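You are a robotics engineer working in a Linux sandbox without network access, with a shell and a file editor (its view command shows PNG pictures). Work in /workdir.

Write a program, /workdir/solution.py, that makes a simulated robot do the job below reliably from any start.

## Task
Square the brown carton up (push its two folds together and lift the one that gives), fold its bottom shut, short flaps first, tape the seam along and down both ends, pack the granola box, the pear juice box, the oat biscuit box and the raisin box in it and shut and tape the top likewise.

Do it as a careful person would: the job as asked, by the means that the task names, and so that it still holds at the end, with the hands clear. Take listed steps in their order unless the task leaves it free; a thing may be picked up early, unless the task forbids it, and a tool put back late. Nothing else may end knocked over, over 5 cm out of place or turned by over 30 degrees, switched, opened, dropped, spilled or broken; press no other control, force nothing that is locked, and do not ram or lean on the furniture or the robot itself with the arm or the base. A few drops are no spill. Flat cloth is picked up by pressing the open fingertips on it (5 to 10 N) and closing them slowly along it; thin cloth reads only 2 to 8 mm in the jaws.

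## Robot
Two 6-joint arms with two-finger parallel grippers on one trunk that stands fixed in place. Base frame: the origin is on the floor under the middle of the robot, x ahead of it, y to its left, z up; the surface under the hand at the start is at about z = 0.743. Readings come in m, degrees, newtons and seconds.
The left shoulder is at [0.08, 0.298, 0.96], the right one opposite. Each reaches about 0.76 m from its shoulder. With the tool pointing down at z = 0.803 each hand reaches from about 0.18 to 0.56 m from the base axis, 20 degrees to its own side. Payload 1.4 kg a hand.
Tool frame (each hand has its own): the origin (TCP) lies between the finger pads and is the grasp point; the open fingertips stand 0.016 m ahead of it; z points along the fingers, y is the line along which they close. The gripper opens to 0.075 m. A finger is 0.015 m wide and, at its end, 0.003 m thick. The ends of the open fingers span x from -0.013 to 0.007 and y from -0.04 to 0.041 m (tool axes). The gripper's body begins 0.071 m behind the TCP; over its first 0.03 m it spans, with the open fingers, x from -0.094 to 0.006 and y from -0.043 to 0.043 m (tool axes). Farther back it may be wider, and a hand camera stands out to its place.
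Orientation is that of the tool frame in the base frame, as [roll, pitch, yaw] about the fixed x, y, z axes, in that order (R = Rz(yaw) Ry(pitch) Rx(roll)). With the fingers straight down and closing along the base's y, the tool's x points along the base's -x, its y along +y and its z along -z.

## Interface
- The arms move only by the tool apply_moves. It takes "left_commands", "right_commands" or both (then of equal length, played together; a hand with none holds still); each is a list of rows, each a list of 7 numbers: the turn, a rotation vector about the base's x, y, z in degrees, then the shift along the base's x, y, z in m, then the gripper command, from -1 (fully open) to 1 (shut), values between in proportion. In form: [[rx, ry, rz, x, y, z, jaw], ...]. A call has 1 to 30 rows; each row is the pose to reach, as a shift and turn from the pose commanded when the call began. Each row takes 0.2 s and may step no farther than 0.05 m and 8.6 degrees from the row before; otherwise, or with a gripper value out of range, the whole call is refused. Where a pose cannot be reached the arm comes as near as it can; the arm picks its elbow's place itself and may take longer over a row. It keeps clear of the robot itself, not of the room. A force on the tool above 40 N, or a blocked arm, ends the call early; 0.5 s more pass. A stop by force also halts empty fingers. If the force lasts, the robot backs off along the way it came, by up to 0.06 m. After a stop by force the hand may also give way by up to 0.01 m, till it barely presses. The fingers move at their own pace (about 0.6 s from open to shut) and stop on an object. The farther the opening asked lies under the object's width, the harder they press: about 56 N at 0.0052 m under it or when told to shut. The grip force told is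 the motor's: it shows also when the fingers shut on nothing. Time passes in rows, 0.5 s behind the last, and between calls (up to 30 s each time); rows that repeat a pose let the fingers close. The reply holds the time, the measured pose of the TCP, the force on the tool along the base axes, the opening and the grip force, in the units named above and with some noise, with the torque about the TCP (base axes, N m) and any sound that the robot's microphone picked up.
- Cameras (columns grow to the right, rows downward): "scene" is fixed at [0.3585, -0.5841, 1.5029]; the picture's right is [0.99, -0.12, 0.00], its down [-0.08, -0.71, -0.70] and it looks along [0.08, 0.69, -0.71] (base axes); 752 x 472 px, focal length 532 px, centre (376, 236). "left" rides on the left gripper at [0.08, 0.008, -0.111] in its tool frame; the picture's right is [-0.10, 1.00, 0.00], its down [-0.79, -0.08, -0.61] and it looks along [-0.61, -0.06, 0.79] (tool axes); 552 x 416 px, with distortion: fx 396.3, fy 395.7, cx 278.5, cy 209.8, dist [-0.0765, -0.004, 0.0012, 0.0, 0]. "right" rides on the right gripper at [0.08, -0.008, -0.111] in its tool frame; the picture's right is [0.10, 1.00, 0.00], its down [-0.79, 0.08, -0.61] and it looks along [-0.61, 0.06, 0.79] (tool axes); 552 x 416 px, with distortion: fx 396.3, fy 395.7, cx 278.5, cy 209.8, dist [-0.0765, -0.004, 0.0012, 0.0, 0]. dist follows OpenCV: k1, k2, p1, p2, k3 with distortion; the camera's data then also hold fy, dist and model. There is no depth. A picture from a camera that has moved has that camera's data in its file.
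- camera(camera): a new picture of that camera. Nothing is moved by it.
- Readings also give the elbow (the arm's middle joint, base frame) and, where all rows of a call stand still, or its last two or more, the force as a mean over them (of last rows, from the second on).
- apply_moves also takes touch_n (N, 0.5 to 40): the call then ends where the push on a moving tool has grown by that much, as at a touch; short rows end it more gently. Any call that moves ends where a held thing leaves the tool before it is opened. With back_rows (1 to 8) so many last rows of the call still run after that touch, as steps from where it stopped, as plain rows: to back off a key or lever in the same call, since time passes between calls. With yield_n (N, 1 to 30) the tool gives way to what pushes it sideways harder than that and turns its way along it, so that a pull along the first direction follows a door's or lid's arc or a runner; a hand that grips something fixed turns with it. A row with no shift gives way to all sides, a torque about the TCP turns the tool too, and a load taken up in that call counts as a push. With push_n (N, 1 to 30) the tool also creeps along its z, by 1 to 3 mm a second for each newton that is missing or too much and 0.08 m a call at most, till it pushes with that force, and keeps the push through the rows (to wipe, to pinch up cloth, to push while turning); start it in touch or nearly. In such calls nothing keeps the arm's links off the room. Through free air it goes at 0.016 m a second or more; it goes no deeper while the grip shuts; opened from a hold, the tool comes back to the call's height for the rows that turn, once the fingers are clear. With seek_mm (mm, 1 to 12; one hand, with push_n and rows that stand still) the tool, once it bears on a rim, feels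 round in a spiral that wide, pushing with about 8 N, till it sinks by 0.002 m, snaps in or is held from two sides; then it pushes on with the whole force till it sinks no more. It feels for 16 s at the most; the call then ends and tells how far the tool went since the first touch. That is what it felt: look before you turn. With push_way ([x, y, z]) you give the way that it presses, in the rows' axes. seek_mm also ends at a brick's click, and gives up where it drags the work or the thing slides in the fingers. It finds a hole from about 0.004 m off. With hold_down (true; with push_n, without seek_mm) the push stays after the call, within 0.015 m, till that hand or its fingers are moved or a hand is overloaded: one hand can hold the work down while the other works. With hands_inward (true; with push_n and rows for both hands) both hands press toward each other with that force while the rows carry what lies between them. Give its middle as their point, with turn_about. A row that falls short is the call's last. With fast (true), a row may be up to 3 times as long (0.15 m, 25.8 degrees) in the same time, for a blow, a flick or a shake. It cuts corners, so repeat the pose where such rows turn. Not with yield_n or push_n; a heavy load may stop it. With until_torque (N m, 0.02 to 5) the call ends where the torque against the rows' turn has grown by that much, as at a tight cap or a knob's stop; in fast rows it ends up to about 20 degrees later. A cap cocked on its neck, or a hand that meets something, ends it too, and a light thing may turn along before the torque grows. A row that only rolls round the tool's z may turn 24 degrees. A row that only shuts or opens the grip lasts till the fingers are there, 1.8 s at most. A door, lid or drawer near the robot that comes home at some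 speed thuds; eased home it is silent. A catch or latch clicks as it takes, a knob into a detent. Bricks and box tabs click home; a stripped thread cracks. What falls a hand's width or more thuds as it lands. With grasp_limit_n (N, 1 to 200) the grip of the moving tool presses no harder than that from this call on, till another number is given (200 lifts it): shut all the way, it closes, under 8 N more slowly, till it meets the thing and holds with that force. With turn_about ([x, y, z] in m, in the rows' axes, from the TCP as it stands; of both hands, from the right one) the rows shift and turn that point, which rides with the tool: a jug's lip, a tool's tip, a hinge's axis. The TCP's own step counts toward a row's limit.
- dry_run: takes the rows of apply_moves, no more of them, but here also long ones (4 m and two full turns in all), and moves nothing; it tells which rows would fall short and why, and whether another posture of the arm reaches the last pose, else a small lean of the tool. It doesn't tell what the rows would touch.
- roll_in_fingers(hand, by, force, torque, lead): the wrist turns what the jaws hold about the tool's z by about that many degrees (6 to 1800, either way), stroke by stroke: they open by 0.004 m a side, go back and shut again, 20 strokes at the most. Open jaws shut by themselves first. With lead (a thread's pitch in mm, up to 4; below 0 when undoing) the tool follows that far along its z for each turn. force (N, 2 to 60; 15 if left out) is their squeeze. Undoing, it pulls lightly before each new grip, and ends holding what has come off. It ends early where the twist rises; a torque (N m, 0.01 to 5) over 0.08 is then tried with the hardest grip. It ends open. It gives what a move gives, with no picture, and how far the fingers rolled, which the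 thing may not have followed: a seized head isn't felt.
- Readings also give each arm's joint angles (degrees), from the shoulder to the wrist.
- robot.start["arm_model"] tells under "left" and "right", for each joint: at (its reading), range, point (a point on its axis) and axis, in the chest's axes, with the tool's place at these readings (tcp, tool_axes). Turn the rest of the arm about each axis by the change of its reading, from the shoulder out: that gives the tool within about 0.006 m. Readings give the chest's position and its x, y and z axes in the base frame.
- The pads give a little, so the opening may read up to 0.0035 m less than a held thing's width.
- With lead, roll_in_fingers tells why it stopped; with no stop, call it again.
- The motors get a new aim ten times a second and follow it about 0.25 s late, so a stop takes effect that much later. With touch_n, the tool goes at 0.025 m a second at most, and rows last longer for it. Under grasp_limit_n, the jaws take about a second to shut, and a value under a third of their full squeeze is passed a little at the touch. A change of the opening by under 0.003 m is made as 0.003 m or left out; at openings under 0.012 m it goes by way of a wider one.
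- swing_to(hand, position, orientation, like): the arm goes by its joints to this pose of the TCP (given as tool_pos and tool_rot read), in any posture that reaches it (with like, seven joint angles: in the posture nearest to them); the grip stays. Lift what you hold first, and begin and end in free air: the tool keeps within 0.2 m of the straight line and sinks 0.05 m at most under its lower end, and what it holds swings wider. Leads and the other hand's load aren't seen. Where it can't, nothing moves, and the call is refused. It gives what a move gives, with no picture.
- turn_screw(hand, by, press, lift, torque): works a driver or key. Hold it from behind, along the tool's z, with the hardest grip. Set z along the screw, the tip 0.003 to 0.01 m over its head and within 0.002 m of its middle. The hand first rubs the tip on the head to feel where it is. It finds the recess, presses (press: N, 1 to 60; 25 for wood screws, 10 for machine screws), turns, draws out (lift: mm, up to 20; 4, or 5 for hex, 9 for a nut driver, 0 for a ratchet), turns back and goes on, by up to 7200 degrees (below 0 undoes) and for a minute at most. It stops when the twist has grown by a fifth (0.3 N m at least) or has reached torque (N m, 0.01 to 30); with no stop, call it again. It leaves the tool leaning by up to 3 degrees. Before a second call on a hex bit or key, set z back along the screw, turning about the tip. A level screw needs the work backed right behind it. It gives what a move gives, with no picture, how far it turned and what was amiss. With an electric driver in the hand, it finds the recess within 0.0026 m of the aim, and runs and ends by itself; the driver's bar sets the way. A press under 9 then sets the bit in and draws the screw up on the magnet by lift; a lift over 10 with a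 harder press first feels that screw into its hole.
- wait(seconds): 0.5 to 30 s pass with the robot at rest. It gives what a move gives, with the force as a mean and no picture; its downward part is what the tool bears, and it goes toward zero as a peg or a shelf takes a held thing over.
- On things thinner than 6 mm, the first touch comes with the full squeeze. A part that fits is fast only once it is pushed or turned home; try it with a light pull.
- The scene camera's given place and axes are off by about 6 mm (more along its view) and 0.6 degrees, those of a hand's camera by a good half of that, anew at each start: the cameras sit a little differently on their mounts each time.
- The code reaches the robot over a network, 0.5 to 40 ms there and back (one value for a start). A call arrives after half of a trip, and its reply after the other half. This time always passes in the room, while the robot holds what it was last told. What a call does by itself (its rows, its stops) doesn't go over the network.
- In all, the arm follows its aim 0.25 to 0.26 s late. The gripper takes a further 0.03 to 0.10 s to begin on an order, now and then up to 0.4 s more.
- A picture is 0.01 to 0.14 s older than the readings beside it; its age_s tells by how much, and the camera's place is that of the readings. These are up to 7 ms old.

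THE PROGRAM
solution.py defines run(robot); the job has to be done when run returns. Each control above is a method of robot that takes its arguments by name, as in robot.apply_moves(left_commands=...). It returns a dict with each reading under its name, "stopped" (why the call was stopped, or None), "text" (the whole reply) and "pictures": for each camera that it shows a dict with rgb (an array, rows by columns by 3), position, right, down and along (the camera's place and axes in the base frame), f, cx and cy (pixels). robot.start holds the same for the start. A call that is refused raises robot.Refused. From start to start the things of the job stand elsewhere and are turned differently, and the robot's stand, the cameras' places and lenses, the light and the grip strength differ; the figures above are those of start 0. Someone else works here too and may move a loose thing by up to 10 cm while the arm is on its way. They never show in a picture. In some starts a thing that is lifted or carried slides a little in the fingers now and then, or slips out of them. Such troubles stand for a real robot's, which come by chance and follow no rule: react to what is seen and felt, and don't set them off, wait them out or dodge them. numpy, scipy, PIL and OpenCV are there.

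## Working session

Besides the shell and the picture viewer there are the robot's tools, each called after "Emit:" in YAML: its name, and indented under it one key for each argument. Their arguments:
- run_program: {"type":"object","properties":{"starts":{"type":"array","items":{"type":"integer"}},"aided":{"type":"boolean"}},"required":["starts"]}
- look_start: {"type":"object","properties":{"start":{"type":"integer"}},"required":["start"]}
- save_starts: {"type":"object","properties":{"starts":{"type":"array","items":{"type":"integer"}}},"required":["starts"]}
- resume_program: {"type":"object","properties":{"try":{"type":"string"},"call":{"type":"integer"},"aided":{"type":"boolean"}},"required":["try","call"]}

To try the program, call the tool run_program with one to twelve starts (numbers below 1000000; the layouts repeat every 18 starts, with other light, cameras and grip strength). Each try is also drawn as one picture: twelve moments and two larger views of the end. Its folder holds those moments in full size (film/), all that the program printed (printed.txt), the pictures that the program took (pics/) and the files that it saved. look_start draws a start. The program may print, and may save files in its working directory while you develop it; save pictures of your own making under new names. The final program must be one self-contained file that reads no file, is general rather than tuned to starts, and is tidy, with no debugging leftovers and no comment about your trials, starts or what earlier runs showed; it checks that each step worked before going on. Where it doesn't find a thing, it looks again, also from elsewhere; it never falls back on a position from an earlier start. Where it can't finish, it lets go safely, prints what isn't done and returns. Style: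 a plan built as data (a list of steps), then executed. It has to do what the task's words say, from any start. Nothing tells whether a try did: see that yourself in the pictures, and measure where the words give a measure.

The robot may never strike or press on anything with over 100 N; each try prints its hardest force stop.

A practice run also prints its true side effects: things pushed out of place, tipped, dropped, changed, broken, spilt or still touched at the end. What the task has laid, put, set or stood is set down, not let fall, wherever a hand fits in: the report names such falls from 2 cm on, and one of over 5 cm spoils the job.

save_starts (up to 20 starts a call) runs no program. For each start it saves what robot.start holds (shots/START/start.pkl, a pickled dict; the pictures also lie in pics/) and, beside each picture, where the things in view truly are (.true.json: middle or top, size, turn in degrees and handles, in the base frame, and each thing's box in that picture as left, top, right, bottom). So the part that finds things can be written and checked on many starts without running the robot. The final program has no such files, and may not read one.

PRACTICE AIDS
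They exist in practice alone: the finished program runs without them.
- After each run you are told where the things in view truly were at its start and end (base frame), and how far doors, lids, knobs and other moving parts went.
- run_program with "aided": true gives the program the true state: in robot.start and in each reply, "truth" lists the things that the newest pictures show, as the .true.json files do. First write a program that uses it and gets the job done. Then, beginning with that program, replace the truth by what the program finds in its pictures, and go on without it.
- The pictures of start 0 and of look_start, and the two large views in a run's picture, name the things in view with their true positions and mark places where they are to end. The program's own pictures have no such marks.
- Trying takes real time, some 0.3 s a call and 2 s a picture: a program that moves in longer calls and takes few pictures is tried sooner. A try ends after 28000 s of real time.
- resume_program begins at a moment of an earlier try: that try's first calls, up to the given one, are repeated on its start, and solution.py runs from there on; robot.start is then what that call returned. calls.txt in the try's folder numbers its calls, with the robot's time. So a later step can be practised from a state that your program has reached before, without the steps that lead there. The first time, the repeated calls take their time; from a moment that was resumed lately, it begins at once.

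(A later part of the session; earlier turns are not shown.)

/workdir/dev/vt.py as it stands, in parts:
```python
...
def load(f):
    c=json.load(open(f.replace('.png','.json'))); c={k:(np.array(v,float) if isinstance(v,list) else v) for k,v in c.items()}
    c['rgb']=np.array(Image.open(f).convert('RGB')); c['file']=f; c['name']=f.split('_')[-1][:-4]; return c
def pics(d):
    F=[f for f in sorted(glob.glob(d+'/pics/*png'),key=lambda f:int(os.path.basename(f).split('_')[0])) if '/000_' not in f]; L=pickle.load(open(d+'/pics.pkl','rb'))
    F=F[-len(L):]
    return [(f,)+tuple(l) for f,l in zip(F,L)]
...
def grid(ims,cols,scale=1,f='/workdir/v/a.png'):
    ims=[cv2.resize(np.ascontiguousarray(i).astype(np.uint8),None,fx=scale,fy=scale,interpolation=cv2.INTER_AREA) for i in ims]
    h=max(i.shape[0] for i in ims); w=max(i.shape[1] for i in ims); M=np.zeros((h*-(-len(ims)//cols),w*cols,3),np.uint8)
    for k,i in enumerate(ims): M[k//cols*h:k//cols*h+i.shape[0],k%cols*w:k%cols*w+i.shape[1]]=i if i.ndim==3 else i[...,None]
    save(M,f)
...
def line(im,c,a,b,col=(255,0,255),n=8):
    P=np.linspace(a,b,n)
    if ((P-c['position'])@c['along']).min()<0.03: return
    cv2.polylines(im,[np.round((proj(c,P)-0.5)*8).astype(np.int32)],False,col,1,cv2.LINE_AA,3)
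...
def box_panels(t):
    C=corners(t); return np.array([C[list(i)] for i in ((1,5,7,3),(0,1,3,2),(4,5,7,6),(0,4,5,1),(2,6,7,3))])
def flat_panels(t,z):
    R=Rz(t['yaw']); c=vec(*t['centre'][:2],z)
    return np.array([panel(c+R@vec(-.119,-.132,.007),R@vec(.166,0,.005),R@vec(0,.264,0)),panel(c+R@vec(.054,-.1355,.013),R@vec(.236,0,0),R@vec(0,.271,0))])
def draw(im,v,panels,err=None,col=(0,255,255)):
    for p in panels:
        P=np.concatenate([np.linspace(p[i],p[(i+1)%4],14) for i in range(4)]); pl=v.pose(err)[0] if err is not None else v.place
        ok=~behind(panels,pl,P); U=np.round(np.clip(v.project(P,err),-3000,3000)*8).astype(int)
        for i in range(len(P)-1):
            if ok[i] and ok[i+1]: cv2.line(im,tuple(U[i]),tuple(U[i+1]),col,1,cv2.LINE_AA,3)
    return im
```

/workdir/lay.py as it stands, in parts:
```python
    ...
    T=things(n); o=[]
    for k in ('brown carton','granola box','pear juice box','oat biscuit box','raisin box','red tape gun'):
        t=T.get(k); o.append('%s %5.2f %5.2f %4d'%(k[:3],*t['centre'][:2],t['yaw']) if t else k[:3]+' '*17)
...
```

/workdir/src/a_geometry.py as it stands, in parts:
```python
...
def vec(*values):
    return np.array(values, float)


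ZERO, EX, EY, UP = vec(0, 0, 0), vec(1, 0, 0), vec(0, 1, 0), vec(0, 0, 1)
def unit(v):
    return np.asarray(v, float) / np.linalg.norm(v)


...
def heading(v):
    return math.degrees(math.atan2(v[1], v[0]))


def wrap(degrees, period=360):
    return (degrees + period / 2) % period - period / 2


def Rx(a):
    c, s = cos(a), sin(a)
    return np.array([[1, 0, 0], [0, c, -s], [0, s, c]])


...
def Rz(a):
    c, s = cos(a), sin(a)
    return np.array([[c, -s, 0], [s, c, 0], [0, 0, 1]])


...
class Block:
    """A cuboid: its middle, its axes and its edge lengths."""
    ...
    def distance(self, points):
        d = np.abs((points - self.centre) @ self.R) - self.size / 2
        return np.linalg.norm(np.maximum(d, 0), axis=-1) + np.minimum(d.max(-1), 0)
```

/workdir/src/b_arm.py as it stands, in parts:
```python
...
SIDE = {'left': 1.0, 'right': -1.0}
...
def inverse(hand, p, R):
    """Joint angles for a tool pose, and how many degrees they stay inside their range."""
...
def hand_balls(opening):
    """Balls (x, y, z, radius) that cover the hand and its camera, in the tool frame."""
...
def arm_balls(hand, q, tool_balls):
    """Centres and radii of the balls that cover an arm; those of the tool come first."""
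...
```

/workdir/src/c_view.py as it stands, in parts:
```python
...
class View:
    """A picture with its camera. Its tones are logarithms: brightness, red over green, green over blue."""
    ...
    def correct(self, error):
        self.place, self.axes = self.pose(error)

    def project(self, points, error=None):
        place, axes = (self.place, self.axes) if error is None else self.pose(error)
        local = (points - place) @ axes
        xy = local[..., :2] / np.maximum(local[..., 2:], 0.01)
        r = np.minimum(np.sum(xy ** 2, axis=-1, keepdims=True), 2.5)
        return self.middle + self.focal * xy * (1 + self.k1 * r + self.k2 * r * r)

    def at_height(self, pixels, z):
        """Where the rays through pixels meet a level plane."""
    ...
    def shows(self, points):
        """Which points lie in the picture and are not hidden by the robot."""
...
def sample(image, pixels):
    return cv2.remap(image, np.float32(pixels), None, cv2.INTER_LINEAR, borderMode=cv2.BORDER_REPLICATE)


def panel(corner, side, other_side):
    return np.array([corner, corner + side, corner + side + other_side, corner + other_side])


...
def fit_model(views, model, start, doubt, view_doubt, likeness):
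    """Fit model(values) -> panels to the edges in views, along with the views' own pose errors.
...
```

View /workdir/v/a.png

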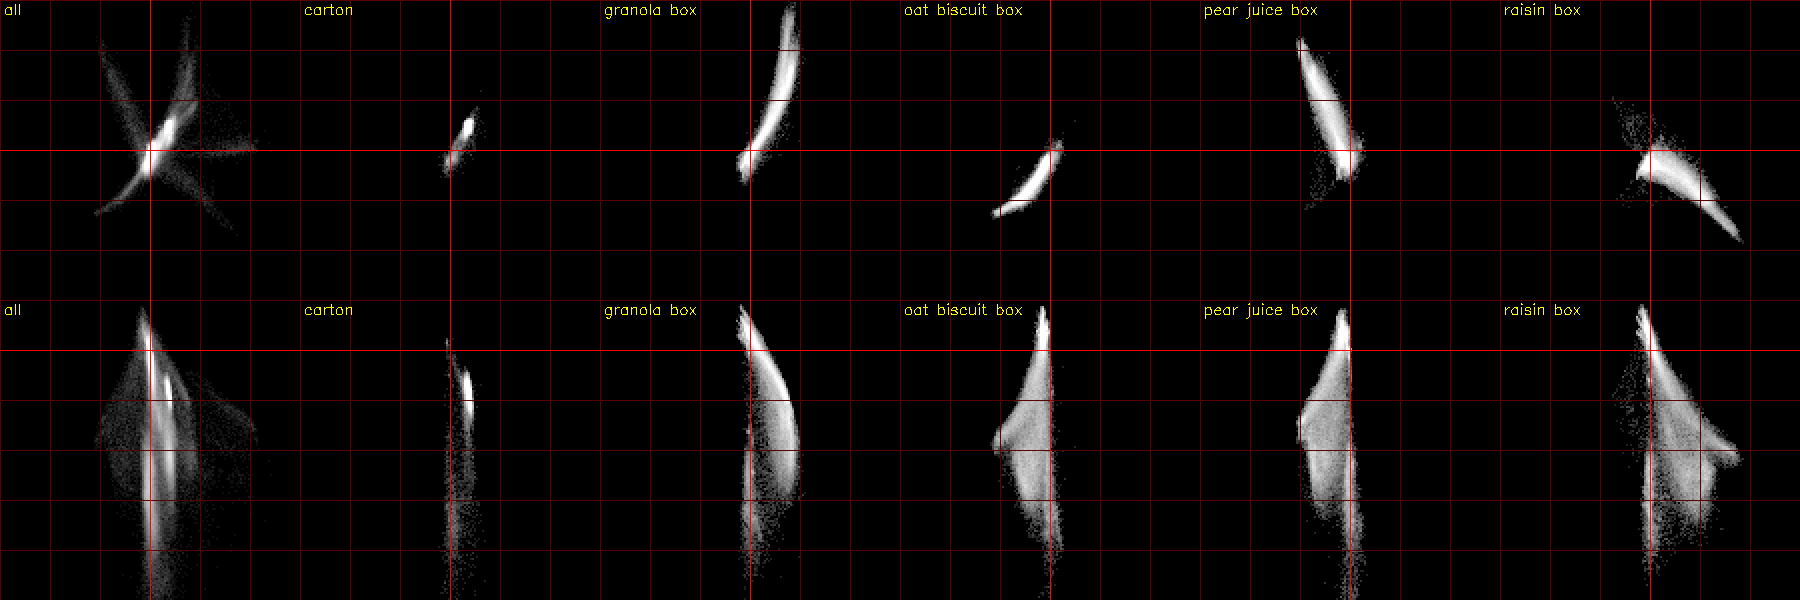

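```bash
cd /workdir && cat > src/d_things.py <<'EOF'

# ---------------------------------------------------------------- the things and how they look

LENGTH, WIDTH, HEIGHT, FLAP = 0.244, 0.174, 0.101, 0.085     # the carton, between its creases
CARD = 0.0035
FLAT, GUN, LEAFLET = 'flat carton', 'tape gun', 'leaflet'
BOXES = ['granola box', 'pear juice box', 'oat biscuit box', 'raisin box']
SIZE = {'granola box': vec(0.095, 0.055, 0.036), 'pear juice box': vec(0.09, 0.05, 0.036),
        'oat biscuit box': vec(0.10, 0.052, 0.03), 'raisin box': vec(0.07, 0.048, 0.024),
        FLAT: vec(0.41, 0.27, 0.013), GUN: vec(0.307, 0.125, 0.058), LEAFLET: vec(0.42, 0.193, 0.265)}
# Parts of the gun as it lies on its side: x runs from the handle to the head, y toward the roll.
HANDLE, HANDLE_SIZE = vec(-0.09, -0.0185, 0.029), vec(0.125, 0.022, 0.026)
ROLL, ROLL_RADIUS, HUB_RADIUS = vec(0.032, 0.0075, 0.029), 0.055, 0.037
ROLLER, ROLLER_RADIUS = vec(0.141, -0.05, 0.029), 0.0125
# Lowest and highest tones, measured from the tone of the table.
COLOUR = {'table': [(-0.45, -0.06, -0.075), (0.3, 0.075, 0.1)],
          'card': [(-1.9, 0.08, 0.05), (0.0, 0.36, 0.5)],
          FLAT: [(-0.85, 0.11, 0.12), (-0.1, 0.27, 0.38)],
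          GUN: [(-2, 0.5, -0.18), (0.3, 2, 0.2)],
          LEAFLET: [(-0.9, -0.1, -0.3), (0.3, 0.04, -0.09)],
          'granola box': [(-2, 0.2, 0.66), (0.3, 0.6, 2)],
          'pear juice box': [(-2, -1, 0.1), (0.3, -0.16, 2)],
          'oat biscuit box': [(-2, -1, -1), (0.3, -0.15, -0.32)],
          'raisin box': [(-2, 0.22, -1.2), (0.3, 1.2, -0.24)]}


def looks_like(name, tones):
    low, high = COLOUR[name]
    return np.all((tones > low) & (tones < high), axis=-1)


def cuboid(block):
    """The top and the four sides of a block."""
    x, y, z = (block.R * block.size).T
    low = block.centre - (x + y + z) / 2
    return np.array([panel(low + z, x, y), panel(low, x, z), panel(low, y, z), panel(low + y, x, z), panel(low + x, y, z)])


@dataclass
class Thing:
    """Something that lies on the table; place is the middle of its underside."""
    name: str
    place: np.ndarray
    yaw: float

    def at(self, local):
        return self.place + local @ Rz(self.yaw).T

    def blocks(self):
        size, R = SIZE[self.name], Rz(self.yaw)
        if self.name == GUN:
            return [Block(self.at(HANDLE), R, HANDLE_SIZE), Block(self.at(ROLL), R, vec(0.1, 0.1, 0.058)),
                    Block(self.at(ROLLER + vec(-0.025, 0.015, 0)), R, vec(0.075, 0.055, 0.058))]
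        if self.name == LEAFLET:
            return [Block(self.at(vec(0, -0.02, 0.13)), R @ Rx(-30), vec(0.42, 0.01, 0.305)),
                    Block(self.at(vec(0, 0.04, 0.07)), R, vec(0.36, 0.11, 0.14))]
        return [Block(self.at(UP * size / 2), R, size)]

    def panels(self):
        if self.name == FLAT:
            return self.at(np.array([panel(vec(-0.205, -0.132, 0.007), vec(0.166, 0, 0.005), 0.264 * EY),
                                     panel(vec(-0.033, -0.1355, 0.013), 0.236 * EX, 0.271 * EY)]))
        if self.name == LEAFLET:
            return self.at(panel(vec(-0.21, -0.0965, 0.003), 0.42 * EX, vec(0, 0.15, 0.26)))[None]
        return cuboid(self.blocks()[0])

    def covers(self, points, margin=0.0):
        """Which points of the plan lie on the thing's coloured parts."""
        local = ((points - self.place) @ Rz(self.yaw))[..., :2]
        if self.name == GUN:
            return (np.all(np.abs(local - HANDLE[:2]) < HANDLE_SIZE[:2] / 2 + 0.005 + margin, axis=-1)
                    | (np.linalg.norm(local - ROLL[:2], axis=-1) < HUB_RADIUS + margin))
        return np.all(np.abs(local) < SIZE[self.name][:2] / 2 + margin, axis=-1)


CELL = 0.005
PLAN = np.stack(np.meshgrid(np.arange(-0.1, 1.15, CELL), np.arange(-1.0, 0.9, CELL), 0.0, indexing='ij'), axis=-1)[:, :, 0]


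def top_view(views, name, z):
    """For each cell of the plan at height z, the share of the views that see a colour there, and their number."""
    cells = PLAN + z * UP
    votes, count = np.zeros((2, *PLAN.shape[:2]), np.float32)
    for view in views:
        shown = view.shows(cells)
        votes += shown * looks_like(name, sample(view.tones, view.project(cells)))
        count += shown
    return votes / np.maximum(count, 1), count


def best_overlay(name, inside, around, z, yaws):
    """The thing laid where its outline best separates the map `inside` from the map `around`."""
    half = int(np.linalg.norm(SIZE[name][:2]) / 2 / CELL) + 6
    local = PLAN[:2 * half + 1, :2 * half + 1] - PLAN[half, half]
    results = []
    for yaw in yaws:
        thing = Thing(name, ZERO, yaw)
        body = thing.covers(local)
        rim = thing.covers(local, 0.025) & ~body
        score = (cv2.filter2D(inside, -1, np.float32(body / body.sum() - 0.5 * rim / rim.sum()))
                 + cv2.filter2D(around, -1, np.float32(0.5 * rim / rim.sum() - 0.5 * body / body.sum())))
        results.append((score.max(), Thing(name, PLAN.reshape(-1, 3)[score.argmax()] + z * UP, yaw)))
    return max(results, key=lambda result: result[0])


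def patches(view, name, z):
    """Patches of a box's colour that lie on the table: (area, pixel, whether all of it is in view), largest first."""
    mask = cv2.morphologyEx(np.uint8(looks_like(name, view.tones)) * view.free, cv2.MORPH_OPEN, np.ones((2, 2)))
    count, labels = cv2.connectedComponents(cv2.dilate(mask, np.ones((11, 11))))
    found, table = [], looks_like('table', view.tones)
    for label in np.argsort(-np.bincount(labels[mask > 0], minlength=count))[:min(count - 1, 6)]:
        hull = cv2.convexHull(np.argwhere((labels == label) & (mask > 0))[:, ::-1])[:, 0]
        ground = view.at_height(hull, z)
        area = cv2.contourArea(np.float32(ground[:, :2]))
        rim = ground.mean(axis=0) + np.array([Rz(a)[:, 0] for a in range(0, 360, 10)]) * 0.085
        on_table = sample(np.uint8(table), view.project(rim)[None])[0][view.shows(rim)]
        if 0.0006 < area < 0.016 and on_table.sum() > 0.25 * len(on_table) and ground[:, 0].mean() < 0.95:
            whole = view.shows(view.at_height(hull + 3 * np.sign(hull - hull.mean(axis=0)), z)).all()
            found.append((area, (hull.min(axis=0) + hull.max(axis=0)) / 2, whole))
    return sorted(found, key=lambda patch: -patch[0])


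class Eyes:
    """The three cameras, with what has been learnt of their colour cast and their pose errors."""

    def __init__(self):
        self.white = {camera: np.zeros(3, np.float32) for camera in ('scene', *SIDE)}
        self.error = {camera: np.zeros(6) for camera in self.white}

    def adjust(self, view):
        view.tones -= self.white[view.camera]
        view.correct(self.error[view.camera])
        return view

    @staticmethod
    def doubt(views, shared=0.0):
        """Each view's pose is a little off on its own; `shared` adds the error that a camera has in all its views."""
        own = [np.repeat((1.6, 0.003) if view.camera in SIDE else (0.15, 0.002), 3) for view in views]
        columns = [np.diag(np.concatenate(own))]
        for camera in sorted({view.camera for view in views}) if shared else ():
            size = shared * np.repeat((3.0, 0.002) if camera in SIDE else (0.45, 0.0045), 3)
            columns.append(np.vstack([np.diag(size) * (view.camera == camera) for view in views]))
        return np.hstack(columns)

    def learn_white(self, views, z):
        cells = PLAN[80:170:2, 100:260:2].reshape(-1, 3) + z * UP
        for camera in self.white:
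            tones = np.vstack([sample(view.tones, view.project(cells)[None])[0][view.shows(cells)]
                               for view in views if view.camera == camera])
            if len(tones) > 100:
                low, high = np.percentile(tones[:, 0], (78, 96))
                self.white[camera] = np.median(tones[(tones[:, 0] >= low) & (tones[:, 0] <= high)], axis=0)
        for view in views:
            view.tones -= self.white[view.camera]

    def align_on_boxes(self, views, z):
        """Rough places of the boxes, and rough errors of the views, from the middles of their colours."""
        sightings = [(i, name, *found[0][1:]) for i, view in enumerate(views) for name in BOXES
                     if (found := patches(view, name, z + 0.02))]
        names = [name for name in BOXES if any(s[1] == name for s in sightings)]
        first = [np.median([views[i].at_height(pixel, z + 0.02)[:2] for i, n, pixel, _ in sightings if n == name], axis=0)
                 for name in names]
        doubt = self.doubt(views, 1.0)

        def split(x):
            return (dict(zip(names, np.c_[x[doubt.shape[1]:].reshape(-1, 2), [z] * len(names)])),
                    (doubt @ x[:doubt.shape[1]]).reshape(-1, 6))

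        def misses(x):
            places, errors = split(x)
            off = np.array([(views[i].project(places[name] + 0.02 * UP, errors[i]) - pixel) / (4 if whole else 20)
                            for i, name, pixel, whole in sightings]).ravel()
            return np.r_[off / (1 + off ** 2 / 4) ** 0.35, x[:doubt.shape[1]]]

        start = np.r_[np.zeros(doubt.shape[1]), np.ravel(first)]
        return split(optimize.least_squares(misses, start, x_scale='jac', max_nfev=15).x)

    def fit_things(self, views, things, spread=(0.01, 4.0), rise=0.001, shared=0.0):
        """Things moved to where their edges are seen; they rise or sink together."""
        def moved(x):
            return [Thing(t.name, t.place + vec(dx, dy, x[0]), t.yaw + turn)
                    for t, (dx, dy, turn) in zip(things, x[1:].reshape(-1, 3))]

        fit = fit_model(views, lambda x: np.concatenate([t.panels() for t in moved(x)]), np.zeros(1 + 3 * len(things)),
                        [rise] + [spread[0], spread[0], spread[1]] * len(things), self.doubt(views, shared),
                        lambda tones: ~looks_like('table', np.maximum(tones, (-0.4, -9, -9))))
        return moved(fit.values), fit

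    def best_of(self, views, guesses, spread):
        results = [self.fit_things(views, [guess], spread) for guess in guesses]
        things, fit = max(results, key=lambda result: result[1].evidence * result[1].support)
        return things[0], fit

    def survey(self, views, z):
        """Everything on the table, and the table's outline; learns the cameras' errors on the way."""
        self.learn_white(views, z)
        places, rough = self.align_on_boxes(views, z)
        raw = [copy.copy(view) for view in views]
        for view, error in zip(views, rough):
            view.correct(error)
        things = []
        for name, place in places.items():
            near = sorted((v for v in views if v.shows(place)), key=lambda v: np.linalg.norm(v.place - place))[:4]
            if near:
                things.append(self.best_of(near, [Thing(name, place, yaw) for yaw in range(0, 180, 30)], (0.008, 10))[0])
        table = top_view(views, 'table', z)[0]
        score, flat = best_overlay(FLAT, top_view(views, FLAT, z + 0.01)[0], table, z, range(-160, 20, 4))
        if score > 0.5:
            things.append(self.best_of(views, [flat, replace(flat, yaw=flat.yaw + 180)], (0.01, 3))[0])
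        if not things:
            return {}, None
        things, fit = self.fit_things(views, things, (0.005, 2), 0.006, 0.3)
        z = things[0].place[2]
        for view, error in zip(views, fit.errors):
            view.correct(error)
        for camera in self.error:
            self.error[camera] = np.mean([e for v, e in zip(views, rough + fit.errors) if v.camera == camera], axis=0)
        table = top_view(views, 'table', z)[0]
        score, gun = best_overlay(GUN, top_view(views, GUN, z + 0.047)[0], 0 * table, z, range(0, 360, 6))
        if score > 0.3:
            things.append(gun)
        own = [view for view in views if view.camera in SIDE]
        score, leaflet = best_overlay(LEAFLET, top_view(own, LEAFLET, z)[0], table, z, range(-180, 20, 4))
        leaflet, fit = self.best_of(views, [replace(leaflet, place=leaflet.at(d * EX)) for d in (-0.04, 0, 0.04)], (0.025, 4))
        if fit.support > 0.35:
            things.append(leaflet)
        top = np.uint8((table > 0.6) | np.any([t.covers(PLAN, -0.02) for t in things if t.name != LEAFLET], axis=0))
        _, labels, sizes, _ = cv2.connectedComponentsWithStats(cv2.dilate(cv2.erode(top, np.ones((5, 5))), np.ones((17, 17))))
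        cells = PLAN[(labels == 1 + sizes[1:, 4].argmax()) & (top > 0)]
        return {thing.name: thing for thing in things}, cv2.convexHull(np.float32(cells[:, :2]))
EOF
cat >> dev/vt.py <<'EOF'
def pm(P,s=2): 
    P=np.asarray(P,float); return np.int32(np.stack([(0.9-P[...,1])/CELL,(1.15-P[...,0])/CELL],-1)*s)
def plan_img(views,z,s=2):
    cells=cv2.resize(PLAN,None,fx=s,fy=s)+z*UP; A=np.zeros(cells.shape); N=np.zeros(cells.shape[:2])+1e-6
    for v in views:
        m=v.shows(cells); A+=m[...,None]*sample(v.rgb,v.project(cells)); N+=m
    return np.ascontiguousarray((A/N[...,None])[::-1,::-1].astype(np.uint8))
def draw_plan(im,things,hull,s=2):
    for t in things.values():
        for b in t.blocks(): cv2.polylines(im,[pm(cuboid(b)[0],s)],True,(0,255,255))
        if t.name==LEAFLET: cv2.polylines(im,[pm(t.panels()[0],s)],True,(0,255,255))
        cv2.line(im,tuple(pm(t.place,s)),tuple(pm(t.at(0.06*EX),s)),(255,0,255))
    if hull is not None: cv2.polylines(im,[pm(hull[:,0],s)],True,(0,255,0))
    return im
def mkview(f,op,balls=None):
    c=load(f); v=View(c['name'],c,op,balls); v.rgb=c['rgb']; v.file=f; return v
def errs(things,T):
    o=[]
    for n,t in things.items():
        x=T.get({FLAT:'brown carton',GUN:'red tape gun'}.get(n,n))
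        if x is None: o.append(n[:4]+' ?'); continue
        c=vec(*x['centre'])+Rz(x['yaw'])@EX*0.085*(n==FLAT); o.append('%s %.0f,%.0f,%.0f'%(n[:4],*(t.place-c)[:2]*1000,wrap(t.yaw-x['yaw'],180 if 'box' in n else 360)))
    return ' | '.join(o)+' | z %.0f'%((t.place[2]-next(x['foot_top_z'][0] for n,x in T.items() if 'box' in n))*1000)
EOF
cat > /tmp/e.py <<'EOF'
exec(open('/workdir/dev/vt.py').read())
import time
ims=[]
for d in sorted(glob.glob('runs/043*')):
    P=pics(d); T={}
    for p in P: T.update(p[3])
    views=[mkview(p[0],0) for p in P]; t0=time.time(); E=Eyes()
    things,hull=E.survey(views,0.74); print(d[-7:],'%.1fs'%(time.time()-t0),errs(things,T))
    ims.append(draw_plan(plan_img(views,things[FLAT].place[2]),things,hull))
grid(ims,2)
EOF
python3 /tmp/e.py
```

```text
_start0 4.4s gran -2,-2,-0 | pear -2,-1,-0 | oat  -2,-2,0 | rais -2,-1,0 | flat -4,-3,0 | tape ? | z -1
start19 4.3s gran -2,5,0 | pear -2,8,0 | oat  0,7,-0 | rais -0,9,-0 | flat -2,4,0 | tape 4,5,-8 | z -2
_start3 4.2s gran 1,-3,-1 | pear 3,-3,-1 | oat  4,-4,1 | rais 2,-4,1 | flat -2,-6,-0 | tape ? | leaf ? | z -5
start92 3.9s gran 0,-9,0 | pear 0,-9,-0 | oat  2,-5,2 | rais 2,-6,-2 | flat 1,-7,0 | tape ? | leaf ? | z -4
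```

View /workdir/v/a.png

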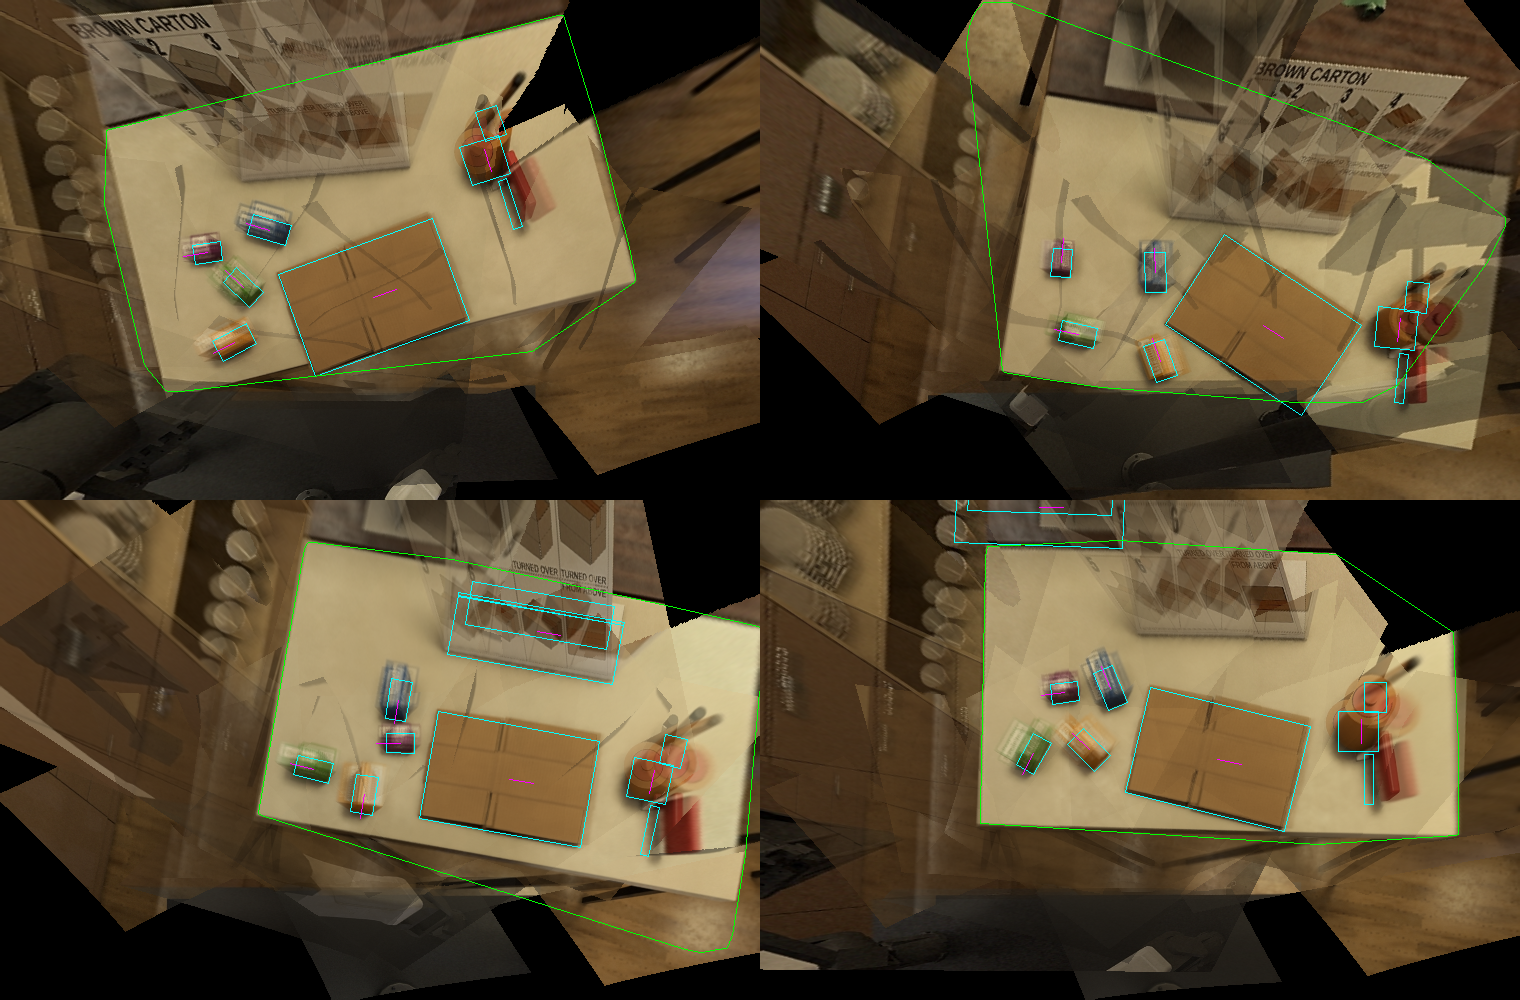

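```bash
cd /workdir && cat > /tmp/e.py <<'EOF'
exec(open('/workdir/dev/vt.py').read())
d='runs/043_start19'; P=pics(d); T={}
for p in P: T.update(p[3])
z=0.744
pan=np.concatenate([box_panels(x) for n,x in T.items() if n.endswith('box')]+[flat_panels(T['brown carton'],z)])
views=[mkview(p[0],0) for p in P]; E=Eyes(); E.learn_white(views,z)
for v in views:
    F=fit_model([v],lambda x:pan,[0],[1],E.doubt([v],1),lambda t:1); v.correct(F.errors[0])
L=Thing(LEAFLET,vec(.676,-.353,z),-96); print(T.get('leaflet'),T['red tape gun'])
m=lambda x:np.concatenate([pan,L.at(panel(vec(-0.21,-0.0965+x[0],0.003+x[3]),0.42*EX,vec(0,0.15+x[1],0.26+x[2])))[None]])
F=fit_model(views,m,[0]*4,[.003,.02,.004,.002],E.doubt(views)*0.2,lambda t:1); print(F.values,F.support)
G=Thing(GUN,vec(.291,-.7,z),2)
def ring(c,r,n=12): return np.array([c+Rz(a)@EX*r for a in np.linspace(0,360,n+1)])
ims=[]
for i in (3,8,10,5,7):
    v=views[i]; im=draw(v.rgb.copy(),v,m(F.values)); draw(im,v,G.panels())
    for c,r in ((ROLL+UP*.026,HUB_RADIUS),(ROLL+UP*.024,ROLL_RADIUS),(ROLLER+UP*.026,ROLLER_RADIUS)): cv2.polylines(im,[np.int32(v.project(ring(G.at(c),r,24))*8)],True,(0,255,0),1,cv2.LINE_AA,3)
    ims.append(im[:340,-552:])
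    Q=L.at(np.array([(x,-.0965+.15*k,.26*k) for x in np.linspace(-.2,.2,30) for k in (.03,.06)])); ok=v.shows(Q)
    if ok.sum()>5: print(np.percentile(sample(v.tones,v.project(Q)[None])[0][ok],[10,50,90],axis=0).round(2).tolist())
grid(ims,3)
EOF
python3 /tmp/e.py
```

```text
None {'name': 'red tape gun', 'centre': [0.291, -0.7, 0.773], 'size': [0.307, 0.125, 0.058], 'yaw': 2.0, 'tilt': 0, 'foot_top_z': [0.744, 0.802], 'handles': [[0.198, -0.72, 0.773]]}
[-0.001  0.004  0.001 -0.001] 0.7194259894888084
[[-0.35, 0.01, -0.05], [-0.23, 0.02, -0.04], [-0.15, 0.03, -0.02]]
[[-0.44, 0.0, -0.05], [-0.36, 0.01, -0.04], [-0.26, 0.03, -0.02]]
[[-1.6, -0.02, -0.13], [-0.33, 0.01, -0.06], [-0.19, 0.02, -0.04]]
[[-0.68, 0.01, -0.08], [-0.39, 0.02, -0.05], [-0.31, 0.03, -0.04]]
[[-0.34, -0.01, -0.06], [-0.25, 0.01, -0.05], [-0.19, 0.01, -0.04]]
```

View /workdir/v/a.png

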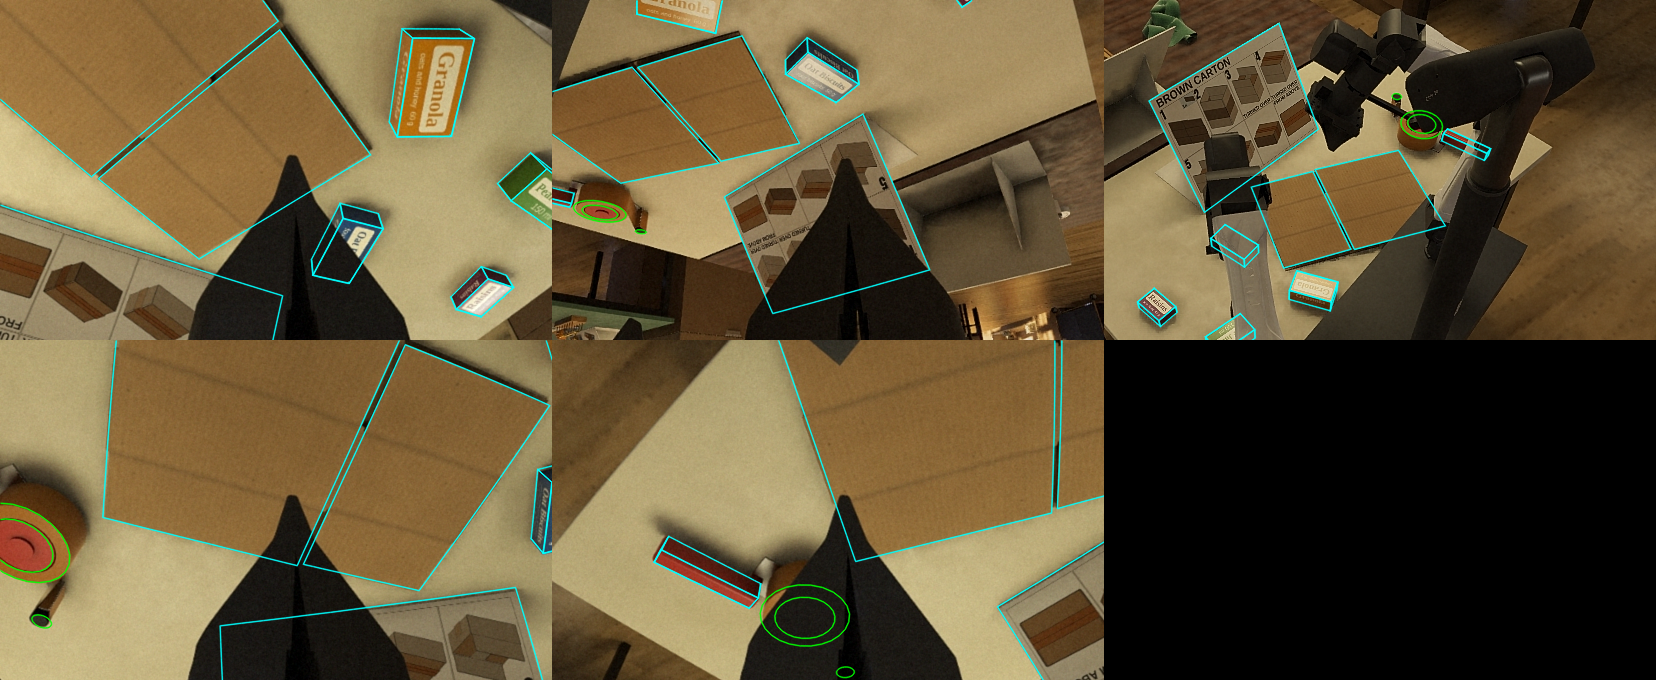

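```bash
cd /workdir && python3 - <<'EOF'
s=open('src/d_things.py').read()
a=s.index("        table = top_view(views, 'table', z)[0]\n        score, gun"); 
s=s[:a]+'''        bare, seen = top_view(views, 'table', z)
        score, gun = best_overlay(GUN, top_view(views, GUN, z + 0.047)[0], 0 * bare, z, range(0, 360, 6))
        if score > 0.3:
            things.append(self.best_of(views, [gun], (0.008, 5))[0])
        known = np.any([thing.covers(PLAN, 0.0 if thing.name == FLAT else 0.03) for thing in things], axis=0)
        table = table_top(np.where(known, 0.3, (2 * bare - 1) * np.minimum(seen, 2) / 2), z)
        strange = np.float32((1 - bare) * (seen > 0) * ~known * (table.distance(PLAN + table.centre * UP) < -0.015))
        score, leaflet = best_overlay(LEAFLET, strange, bare, z, heading(table.R[:, 0]) - vec(82, 90, 98))
        if score > 0.2:
            guesses = [replace(leaflet, place=leaflet.at(vec(x, y, 0))) for x in (-0.06, 0, 0.06) for y in (-0.04, 0)]
            things.append(self.best_of(views, guesses, (0.02, 5))[0])
        return {thing.name: thing for thing in things}, table
'''
s=s.replace("        raw = [copy.copy(view) for view in views]\n","")
s=s.replace("""        table = top_view(views, 'table', z)[0]
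        score, flat = best_overlay(FLAT, top_view(views, FLAT, z + 0.01)[0], table, z,""","""        bare = top_view(views, 'table', z)[0]
        score, flat = best_overlay(FLAT, top_view(views, FLAT, z + 0.01)[0], bare, z,""")
s=s.replace("          LEAFLET: [(-0.9, -0.1, -0.3), (0.3, 0.04, -0.09)],\n","")
s=s.replace("vec(0, 0.15, 0.26)))[None]\n","""vec(0, 0.153, 0.26)))[None]
        if self.name == GUN:
            rims = [rim(self.at(ROLL + 0.025 * UP), radius) for radius in (ROLL_RADIUS, HUB_RADIUS)]
            return np.concatenate([cuboid(self.blocks()[0]), *rims])
""")
s=s.replace('''@dataclass
class Thing:''','''def rim(centre, radius):
    """A level circle, made of narrow panels."""
    corners = [centre + 1.01 * radius * Rz(a)[:, 0] for a in np.linspace(0, 360, 17)]
    return np.array([panel(a, b - a, 0.0005 * np.cross(UP, unit(b - a))) for a, b in zip(corners, corners[1:])])


@dataclass
class Thing:''')
s=s.replace("rim = thing.covers","border = thing.covers").replace("0.5 * rim / rim.sum()","0.5 * border / border.sum()")
s=s.replace("rim = ground.mean","ring = ground.mean").replace("view.project(rim)[None])[0][view.shows(rim)]","view.project(ring)[None])[0][view.shows(ring)]")
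s=s.replace('''def patches(''','''def table_top(evidence, z):
    """The rectangle of the plan that holds the most evidence of being table."""
    points, weights = PLAN[::2, ::2].reshape(-1, 3), evidence[::2, ::2].ravel()
    marks, results = np.arange(-1.5, 1.5, 0.01), []
    for yaw in range(-44, 46):
        local = points @ Rz(yaw)
        middle = np.average(local, axis=0, weights=weights > 0.5)
        spans = [(middle[0] - 0.15, middle[0] + 0.05), None]
        for axis in (1, 0, 1):
            band = (local[:, 1 - axis] > spans[1 - axis][0]) & (local[:, 1 - axis] < spans[1 - axis][1])
            total = np.r_[0, np.cumsum(np.histogram(local[band, axis], marks, weights=weights[band] - 0.02)[0])]
            end = np.argmax(total - np.minimum.accumulate(total))
            begin = end - np.argmin(total[end::-1])
            spans[axis] = marks[begin], marks[end]
        results.append((total[end] - total[begin], yaw, np.array(spans + [(z - 0.2, z)])))
    _, yaw, spans = max(results, key=lambda result: result[0])
    return Block(Rz(yaw) @ spans.mean(axis=1), Rz(yaw), spans[:, 1] - spans[:, 0])


def patches(''')
open('src/d_things.py','w').write(s)
s=open('dev/vt.py').read()
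s=s.replace("[pm(hull[:,0],s)]","[pm(cuboid(hull)[0],s)]")
s+='''
def balls_for(cam,Q,ops):
    o=[]
    for h in SIDE:
        if h!=cam:
            c,r=arm_balls(h,Q[h],hand_balls(ops[h])); o.append(np.c_[c,r])
    return np.vstack(o)
def shot_views(n):
    s=pickle.load(open(f'shots/{n}/start.pkl','rb')); Q={h:inverse(h,vec(*s[h+'_tool_pos']),Rotation.from_euler('xyz',s[h+'_tool_rot'],degrees=True).as_matrix())[0] for h in SIDE}
    return [mkview(f'shots/{n}/pics/000_{c}.png',0.075,balls_for(c,Q,dict(left=.075,right=.075))) for c in ('scene','left','right')]
'''
open('dev/vt.py','w').write(s)
EOF
cat > /tmp/e.py <<'EOF'
exec(open('/workdir/dev/vt.py').read())
sys.path.insert(0,'/workdir'); from lay import things as tr
N=sorted(int(x.split('/')[1]) for x in glob.glob('shots/*')); G={}
for n in N: G.setdefault((n%18,*np.round(np.array(tr(n)['granola box']['centre'][:2])*20)),[]).append(n)
ims=[]; OUT={}
for k,ns in sorted(G.items())[int(sys.argv[1])::2]:
    T={}; views=[]; z0=tr(ns[0])['granola box']['foot_top_z'][0]
    for n in ns[:4]:
        t=tr(n); T={**t,**T}; V=shot_views(n); Eyes().learn_white(V,.74)
        for v in V: v.place[2]+=z0-t['granola box']['foot_top_z'][0]
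        views+=V
    E=Eyes(); E.learn_white=lambda *a:None; E.doubt=lambda views,shared=0:np.diag(np.concatenate([np.repeat((2.5 if shared>.5 else 1.6,.003) if v.camera in SIDE else (.4,.004),3) for v in views]))
    th,table=E.survey(views,z0); print(ns[0],errs(th,T),'table',table.size[:2],round(heading(table.R[:,0])))
    OUT[ns[0]]=({n:(t.place,t.yaw) for n,t in th.items()},vars(table),draw_plan(plan_img(views,z0,1),th,table,1))
pickle.dump(OUT,open('/tmp/maps%s.pkl'%sys.argv[1],'wb'))
EOF
export OMP_NUM_THREADS=1 OPENBLAS_NUM_THREADS=1; python3 /tmp/e.py 0 > /tmp/o0 2>&1 & python3 /tmp/e.py 1 > /tmp/o1 2>&1; wait; cat /tmp/o0 /tmp/o1 | cut -c1-170
python3 - <<'EOF'
exec(open('/workdir/dev/vt.py').read())
M={**pickle.load(open('/tmp/maps0.pkl','rb')),**pickle.load(open('/tmp/maps1.pkl','rb'))}; pickle.dump(M,open('/workdir/dev/maps.pkl','wb'))
grid([cv2.putText(M[n][2],str(n),(3,20),0,.7,(255,255,0),2) for n in sorted(M)],5)
EOF
```

```text
0 gran 2,-2,-1 | pear 4,-2,-0 | oat  3,-5,-1 | rais 4,-3,-1 | flat 0,-4,-1 | tape ? | leaf ? | z -2 table [0.68 1.02] 14
1 gran -3,2,-0 | pear -2,1,-1 | oat  -2,1,-2 | rais 15,4,-6 | flat -5,-0,-0 | tape ? | leaf ? | z 2 table [0.69 1.09] -10
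3 gran -3,4,-0 | pear -2,3,-3 | oat  -2,2,0 | rais -3,2,1 | flat -1,0,0 | tape 4,5,1 | leaf ? | z -5 table [0.69 1.2 ] -10
58 gran -2,-1,1 | pear -1,2,1 | oat  0,1,1 | rais -0,3,0 | flat 1,-0,1 | tape ? | leaf ? | z 2 table [0.67 1.13] -9
5 gran 0,7,0 | pear 2,6,0 | oat  1,6,-1 | rais 2,7,-0 | flat -2,4,0 | tape ? | leaf ? | z -1 table [0.69 1.2 ] -11
24 gran 0,3,-0 | pear -0,2,-0 | oat  2,0,2 | rais 0,1,1 | flat -1,3,0 | tape ? | leaf ? | z -4 table [1.01 0.62] 7
7 gran 1,-1,-1 | pear 0,1,-1 | oat  4,-2,-1 | rais 4,-1,-3 | flat 1,-3,-0 | tape ? | leaf ? | z -4 table [0.49 1.  ] 35
8 gran 0,-1,-1 | pear 1,-0,-0 | oat  1,-1,1 | rais 1,-2,0 | flat -3,-2,-1 | leaf ? | z 1 table [0.69 1.2 ] -6
10 gran -5,2,-0 | pear -6,3,1 | oat  -6,5,-0 | rais -9,6,5 | flat -4,1,1 | tape ? | leaf ? | z -2 table [0.69 1.09] -3
11 gran 1,6,-1 | pear -1,5,1 | oat  0,6,2 | rais 1,6,0 | flat -0,5,0 | leaf -16,-40,0 | z -2 table [0.69 0.76] -35
13 gran 1,-2,0 | pear 3,-0,-0 | oat  3,-2,-0 | rais 2,0,-0 | flat -0,-3,-0 | tape ? | leaf -1,-0,-0 | z -2 table [0.69 1.2 ] 8
15 gran -3,2,-2 | pear -4,3,1 | oat  -4,4,-0 | rais -4,2,0 | flat -5,2,-0 | tape ? | leaf 16,5,-1 | z -3 table [0.69 1.2 ] -14
16 gran -3,8,1 | pear -3,6,2 | oat  -4,9,1 | rais -3,9,-1 | flat -0,5,1 | tape ? | leaf ? | z -2 table [0.69 1.19] -8
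89 gran -6,5,-1 | pear -6,6,-1 | oat  -25,18,81 | rais -6,7,-1 | flat -7,5,0 | tape ? | leaf 21,317,59 | z 4 table [0.83 0.61] 25
19 gran -2,1,-0 | pear -2,4,-0 | oat  -1,2,-0 | rais 2,4,-1 | flat -1,1,1 | tape 10,5,0 | leaf 16,-33,1 | z -0 table [0.67 1.19] -10
2 gran -3,-2,-0 | pear -2,5,-2 | oat  -3,-2,2 | rais -1,-1,-0 | flat -3,-4,0 | tape ? | leaf ? | z -1 table [0.69 1.2 ] -2
21 gran 1,-6,0 | pear 1,-4,1 | oat  2,-7,-0 | rais 1,-8,-4 | flat 0,-7,0 | leaf ? | z -4 table [0.69 1.03] -10
4 gran 4,2,-0 | pear 8,4,-2 | oat  2,0,-8 | rais 3,-4,-3 | flat 0,-2,-0 | leaf ? | z -2 table [0.48 0.92] -14
23 gran -3,11,-0 | pear -2,7,1 | oat  -4,8,-1 | rais -2,6,0 | flat -4,9,0 | tape ? | leaf ? | z -2 table [0.69 1.19] -11
6 gran -1,-1,-0 | pear -2,-2,-1 | oat  -2,1,-0 | rais -2,0,-0 | flat -2,-3,0 | tape ? | leaf ? | z -0 table [0.69 1.2 ] 7
25 gran -3,2,-2 | pear -1,3,-2 | oat  -3,1,3 | rais -3,2,-0 | flat -3,2,-0 | tape -87,-4,171 | leaf ? | z -0 table [0.69 1.19] -10
9 gran 4,-6,-0 | pear 4,-4,4 | oat  4,-2,-0 | rais 6,-4,-2 | flat 3,-7,-0 | tape ? | leaf ? | z -2 table [0.69 1.19] 8
29 gran -1,5,1 | pear -2,6,0 | oat  -1,3,-2 | rais -1,6,-1 | flat -4,4,0 | leaf ? | z -1 table [0.69 0.93] 8
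12 gran -0,-2,0 | pear -1,1,1 | oat  1,1,1 | rais 2,-2,1 | flat 2,-4,1 | tape ? | leaf ? | z -2 table [0.69 1.2 ] 8
14 gran -0,6,-1 | pear -1,7,-0 | oat  -7,-34,-7 | rais -1,5,-0 | flat -4,1,-1 | tape ? | leaf ? | z 2 table [0.6  1.11] -1
106 gran -6,3,2 | pear -9,4,1 | oat  -6,7,3 | rais -5,2,-10 | flat 1,-1,1 | leaf ? | z 1 table [0.68 0.92] -9
17 gran -26,-10,-90 | pear 0,3,-0 | oat  1,1,-1 | rais 1,3,0 | flat -1,2,-0 | tape ? | leaf ? | z -2 table [0.69 1.2 ] 6
```

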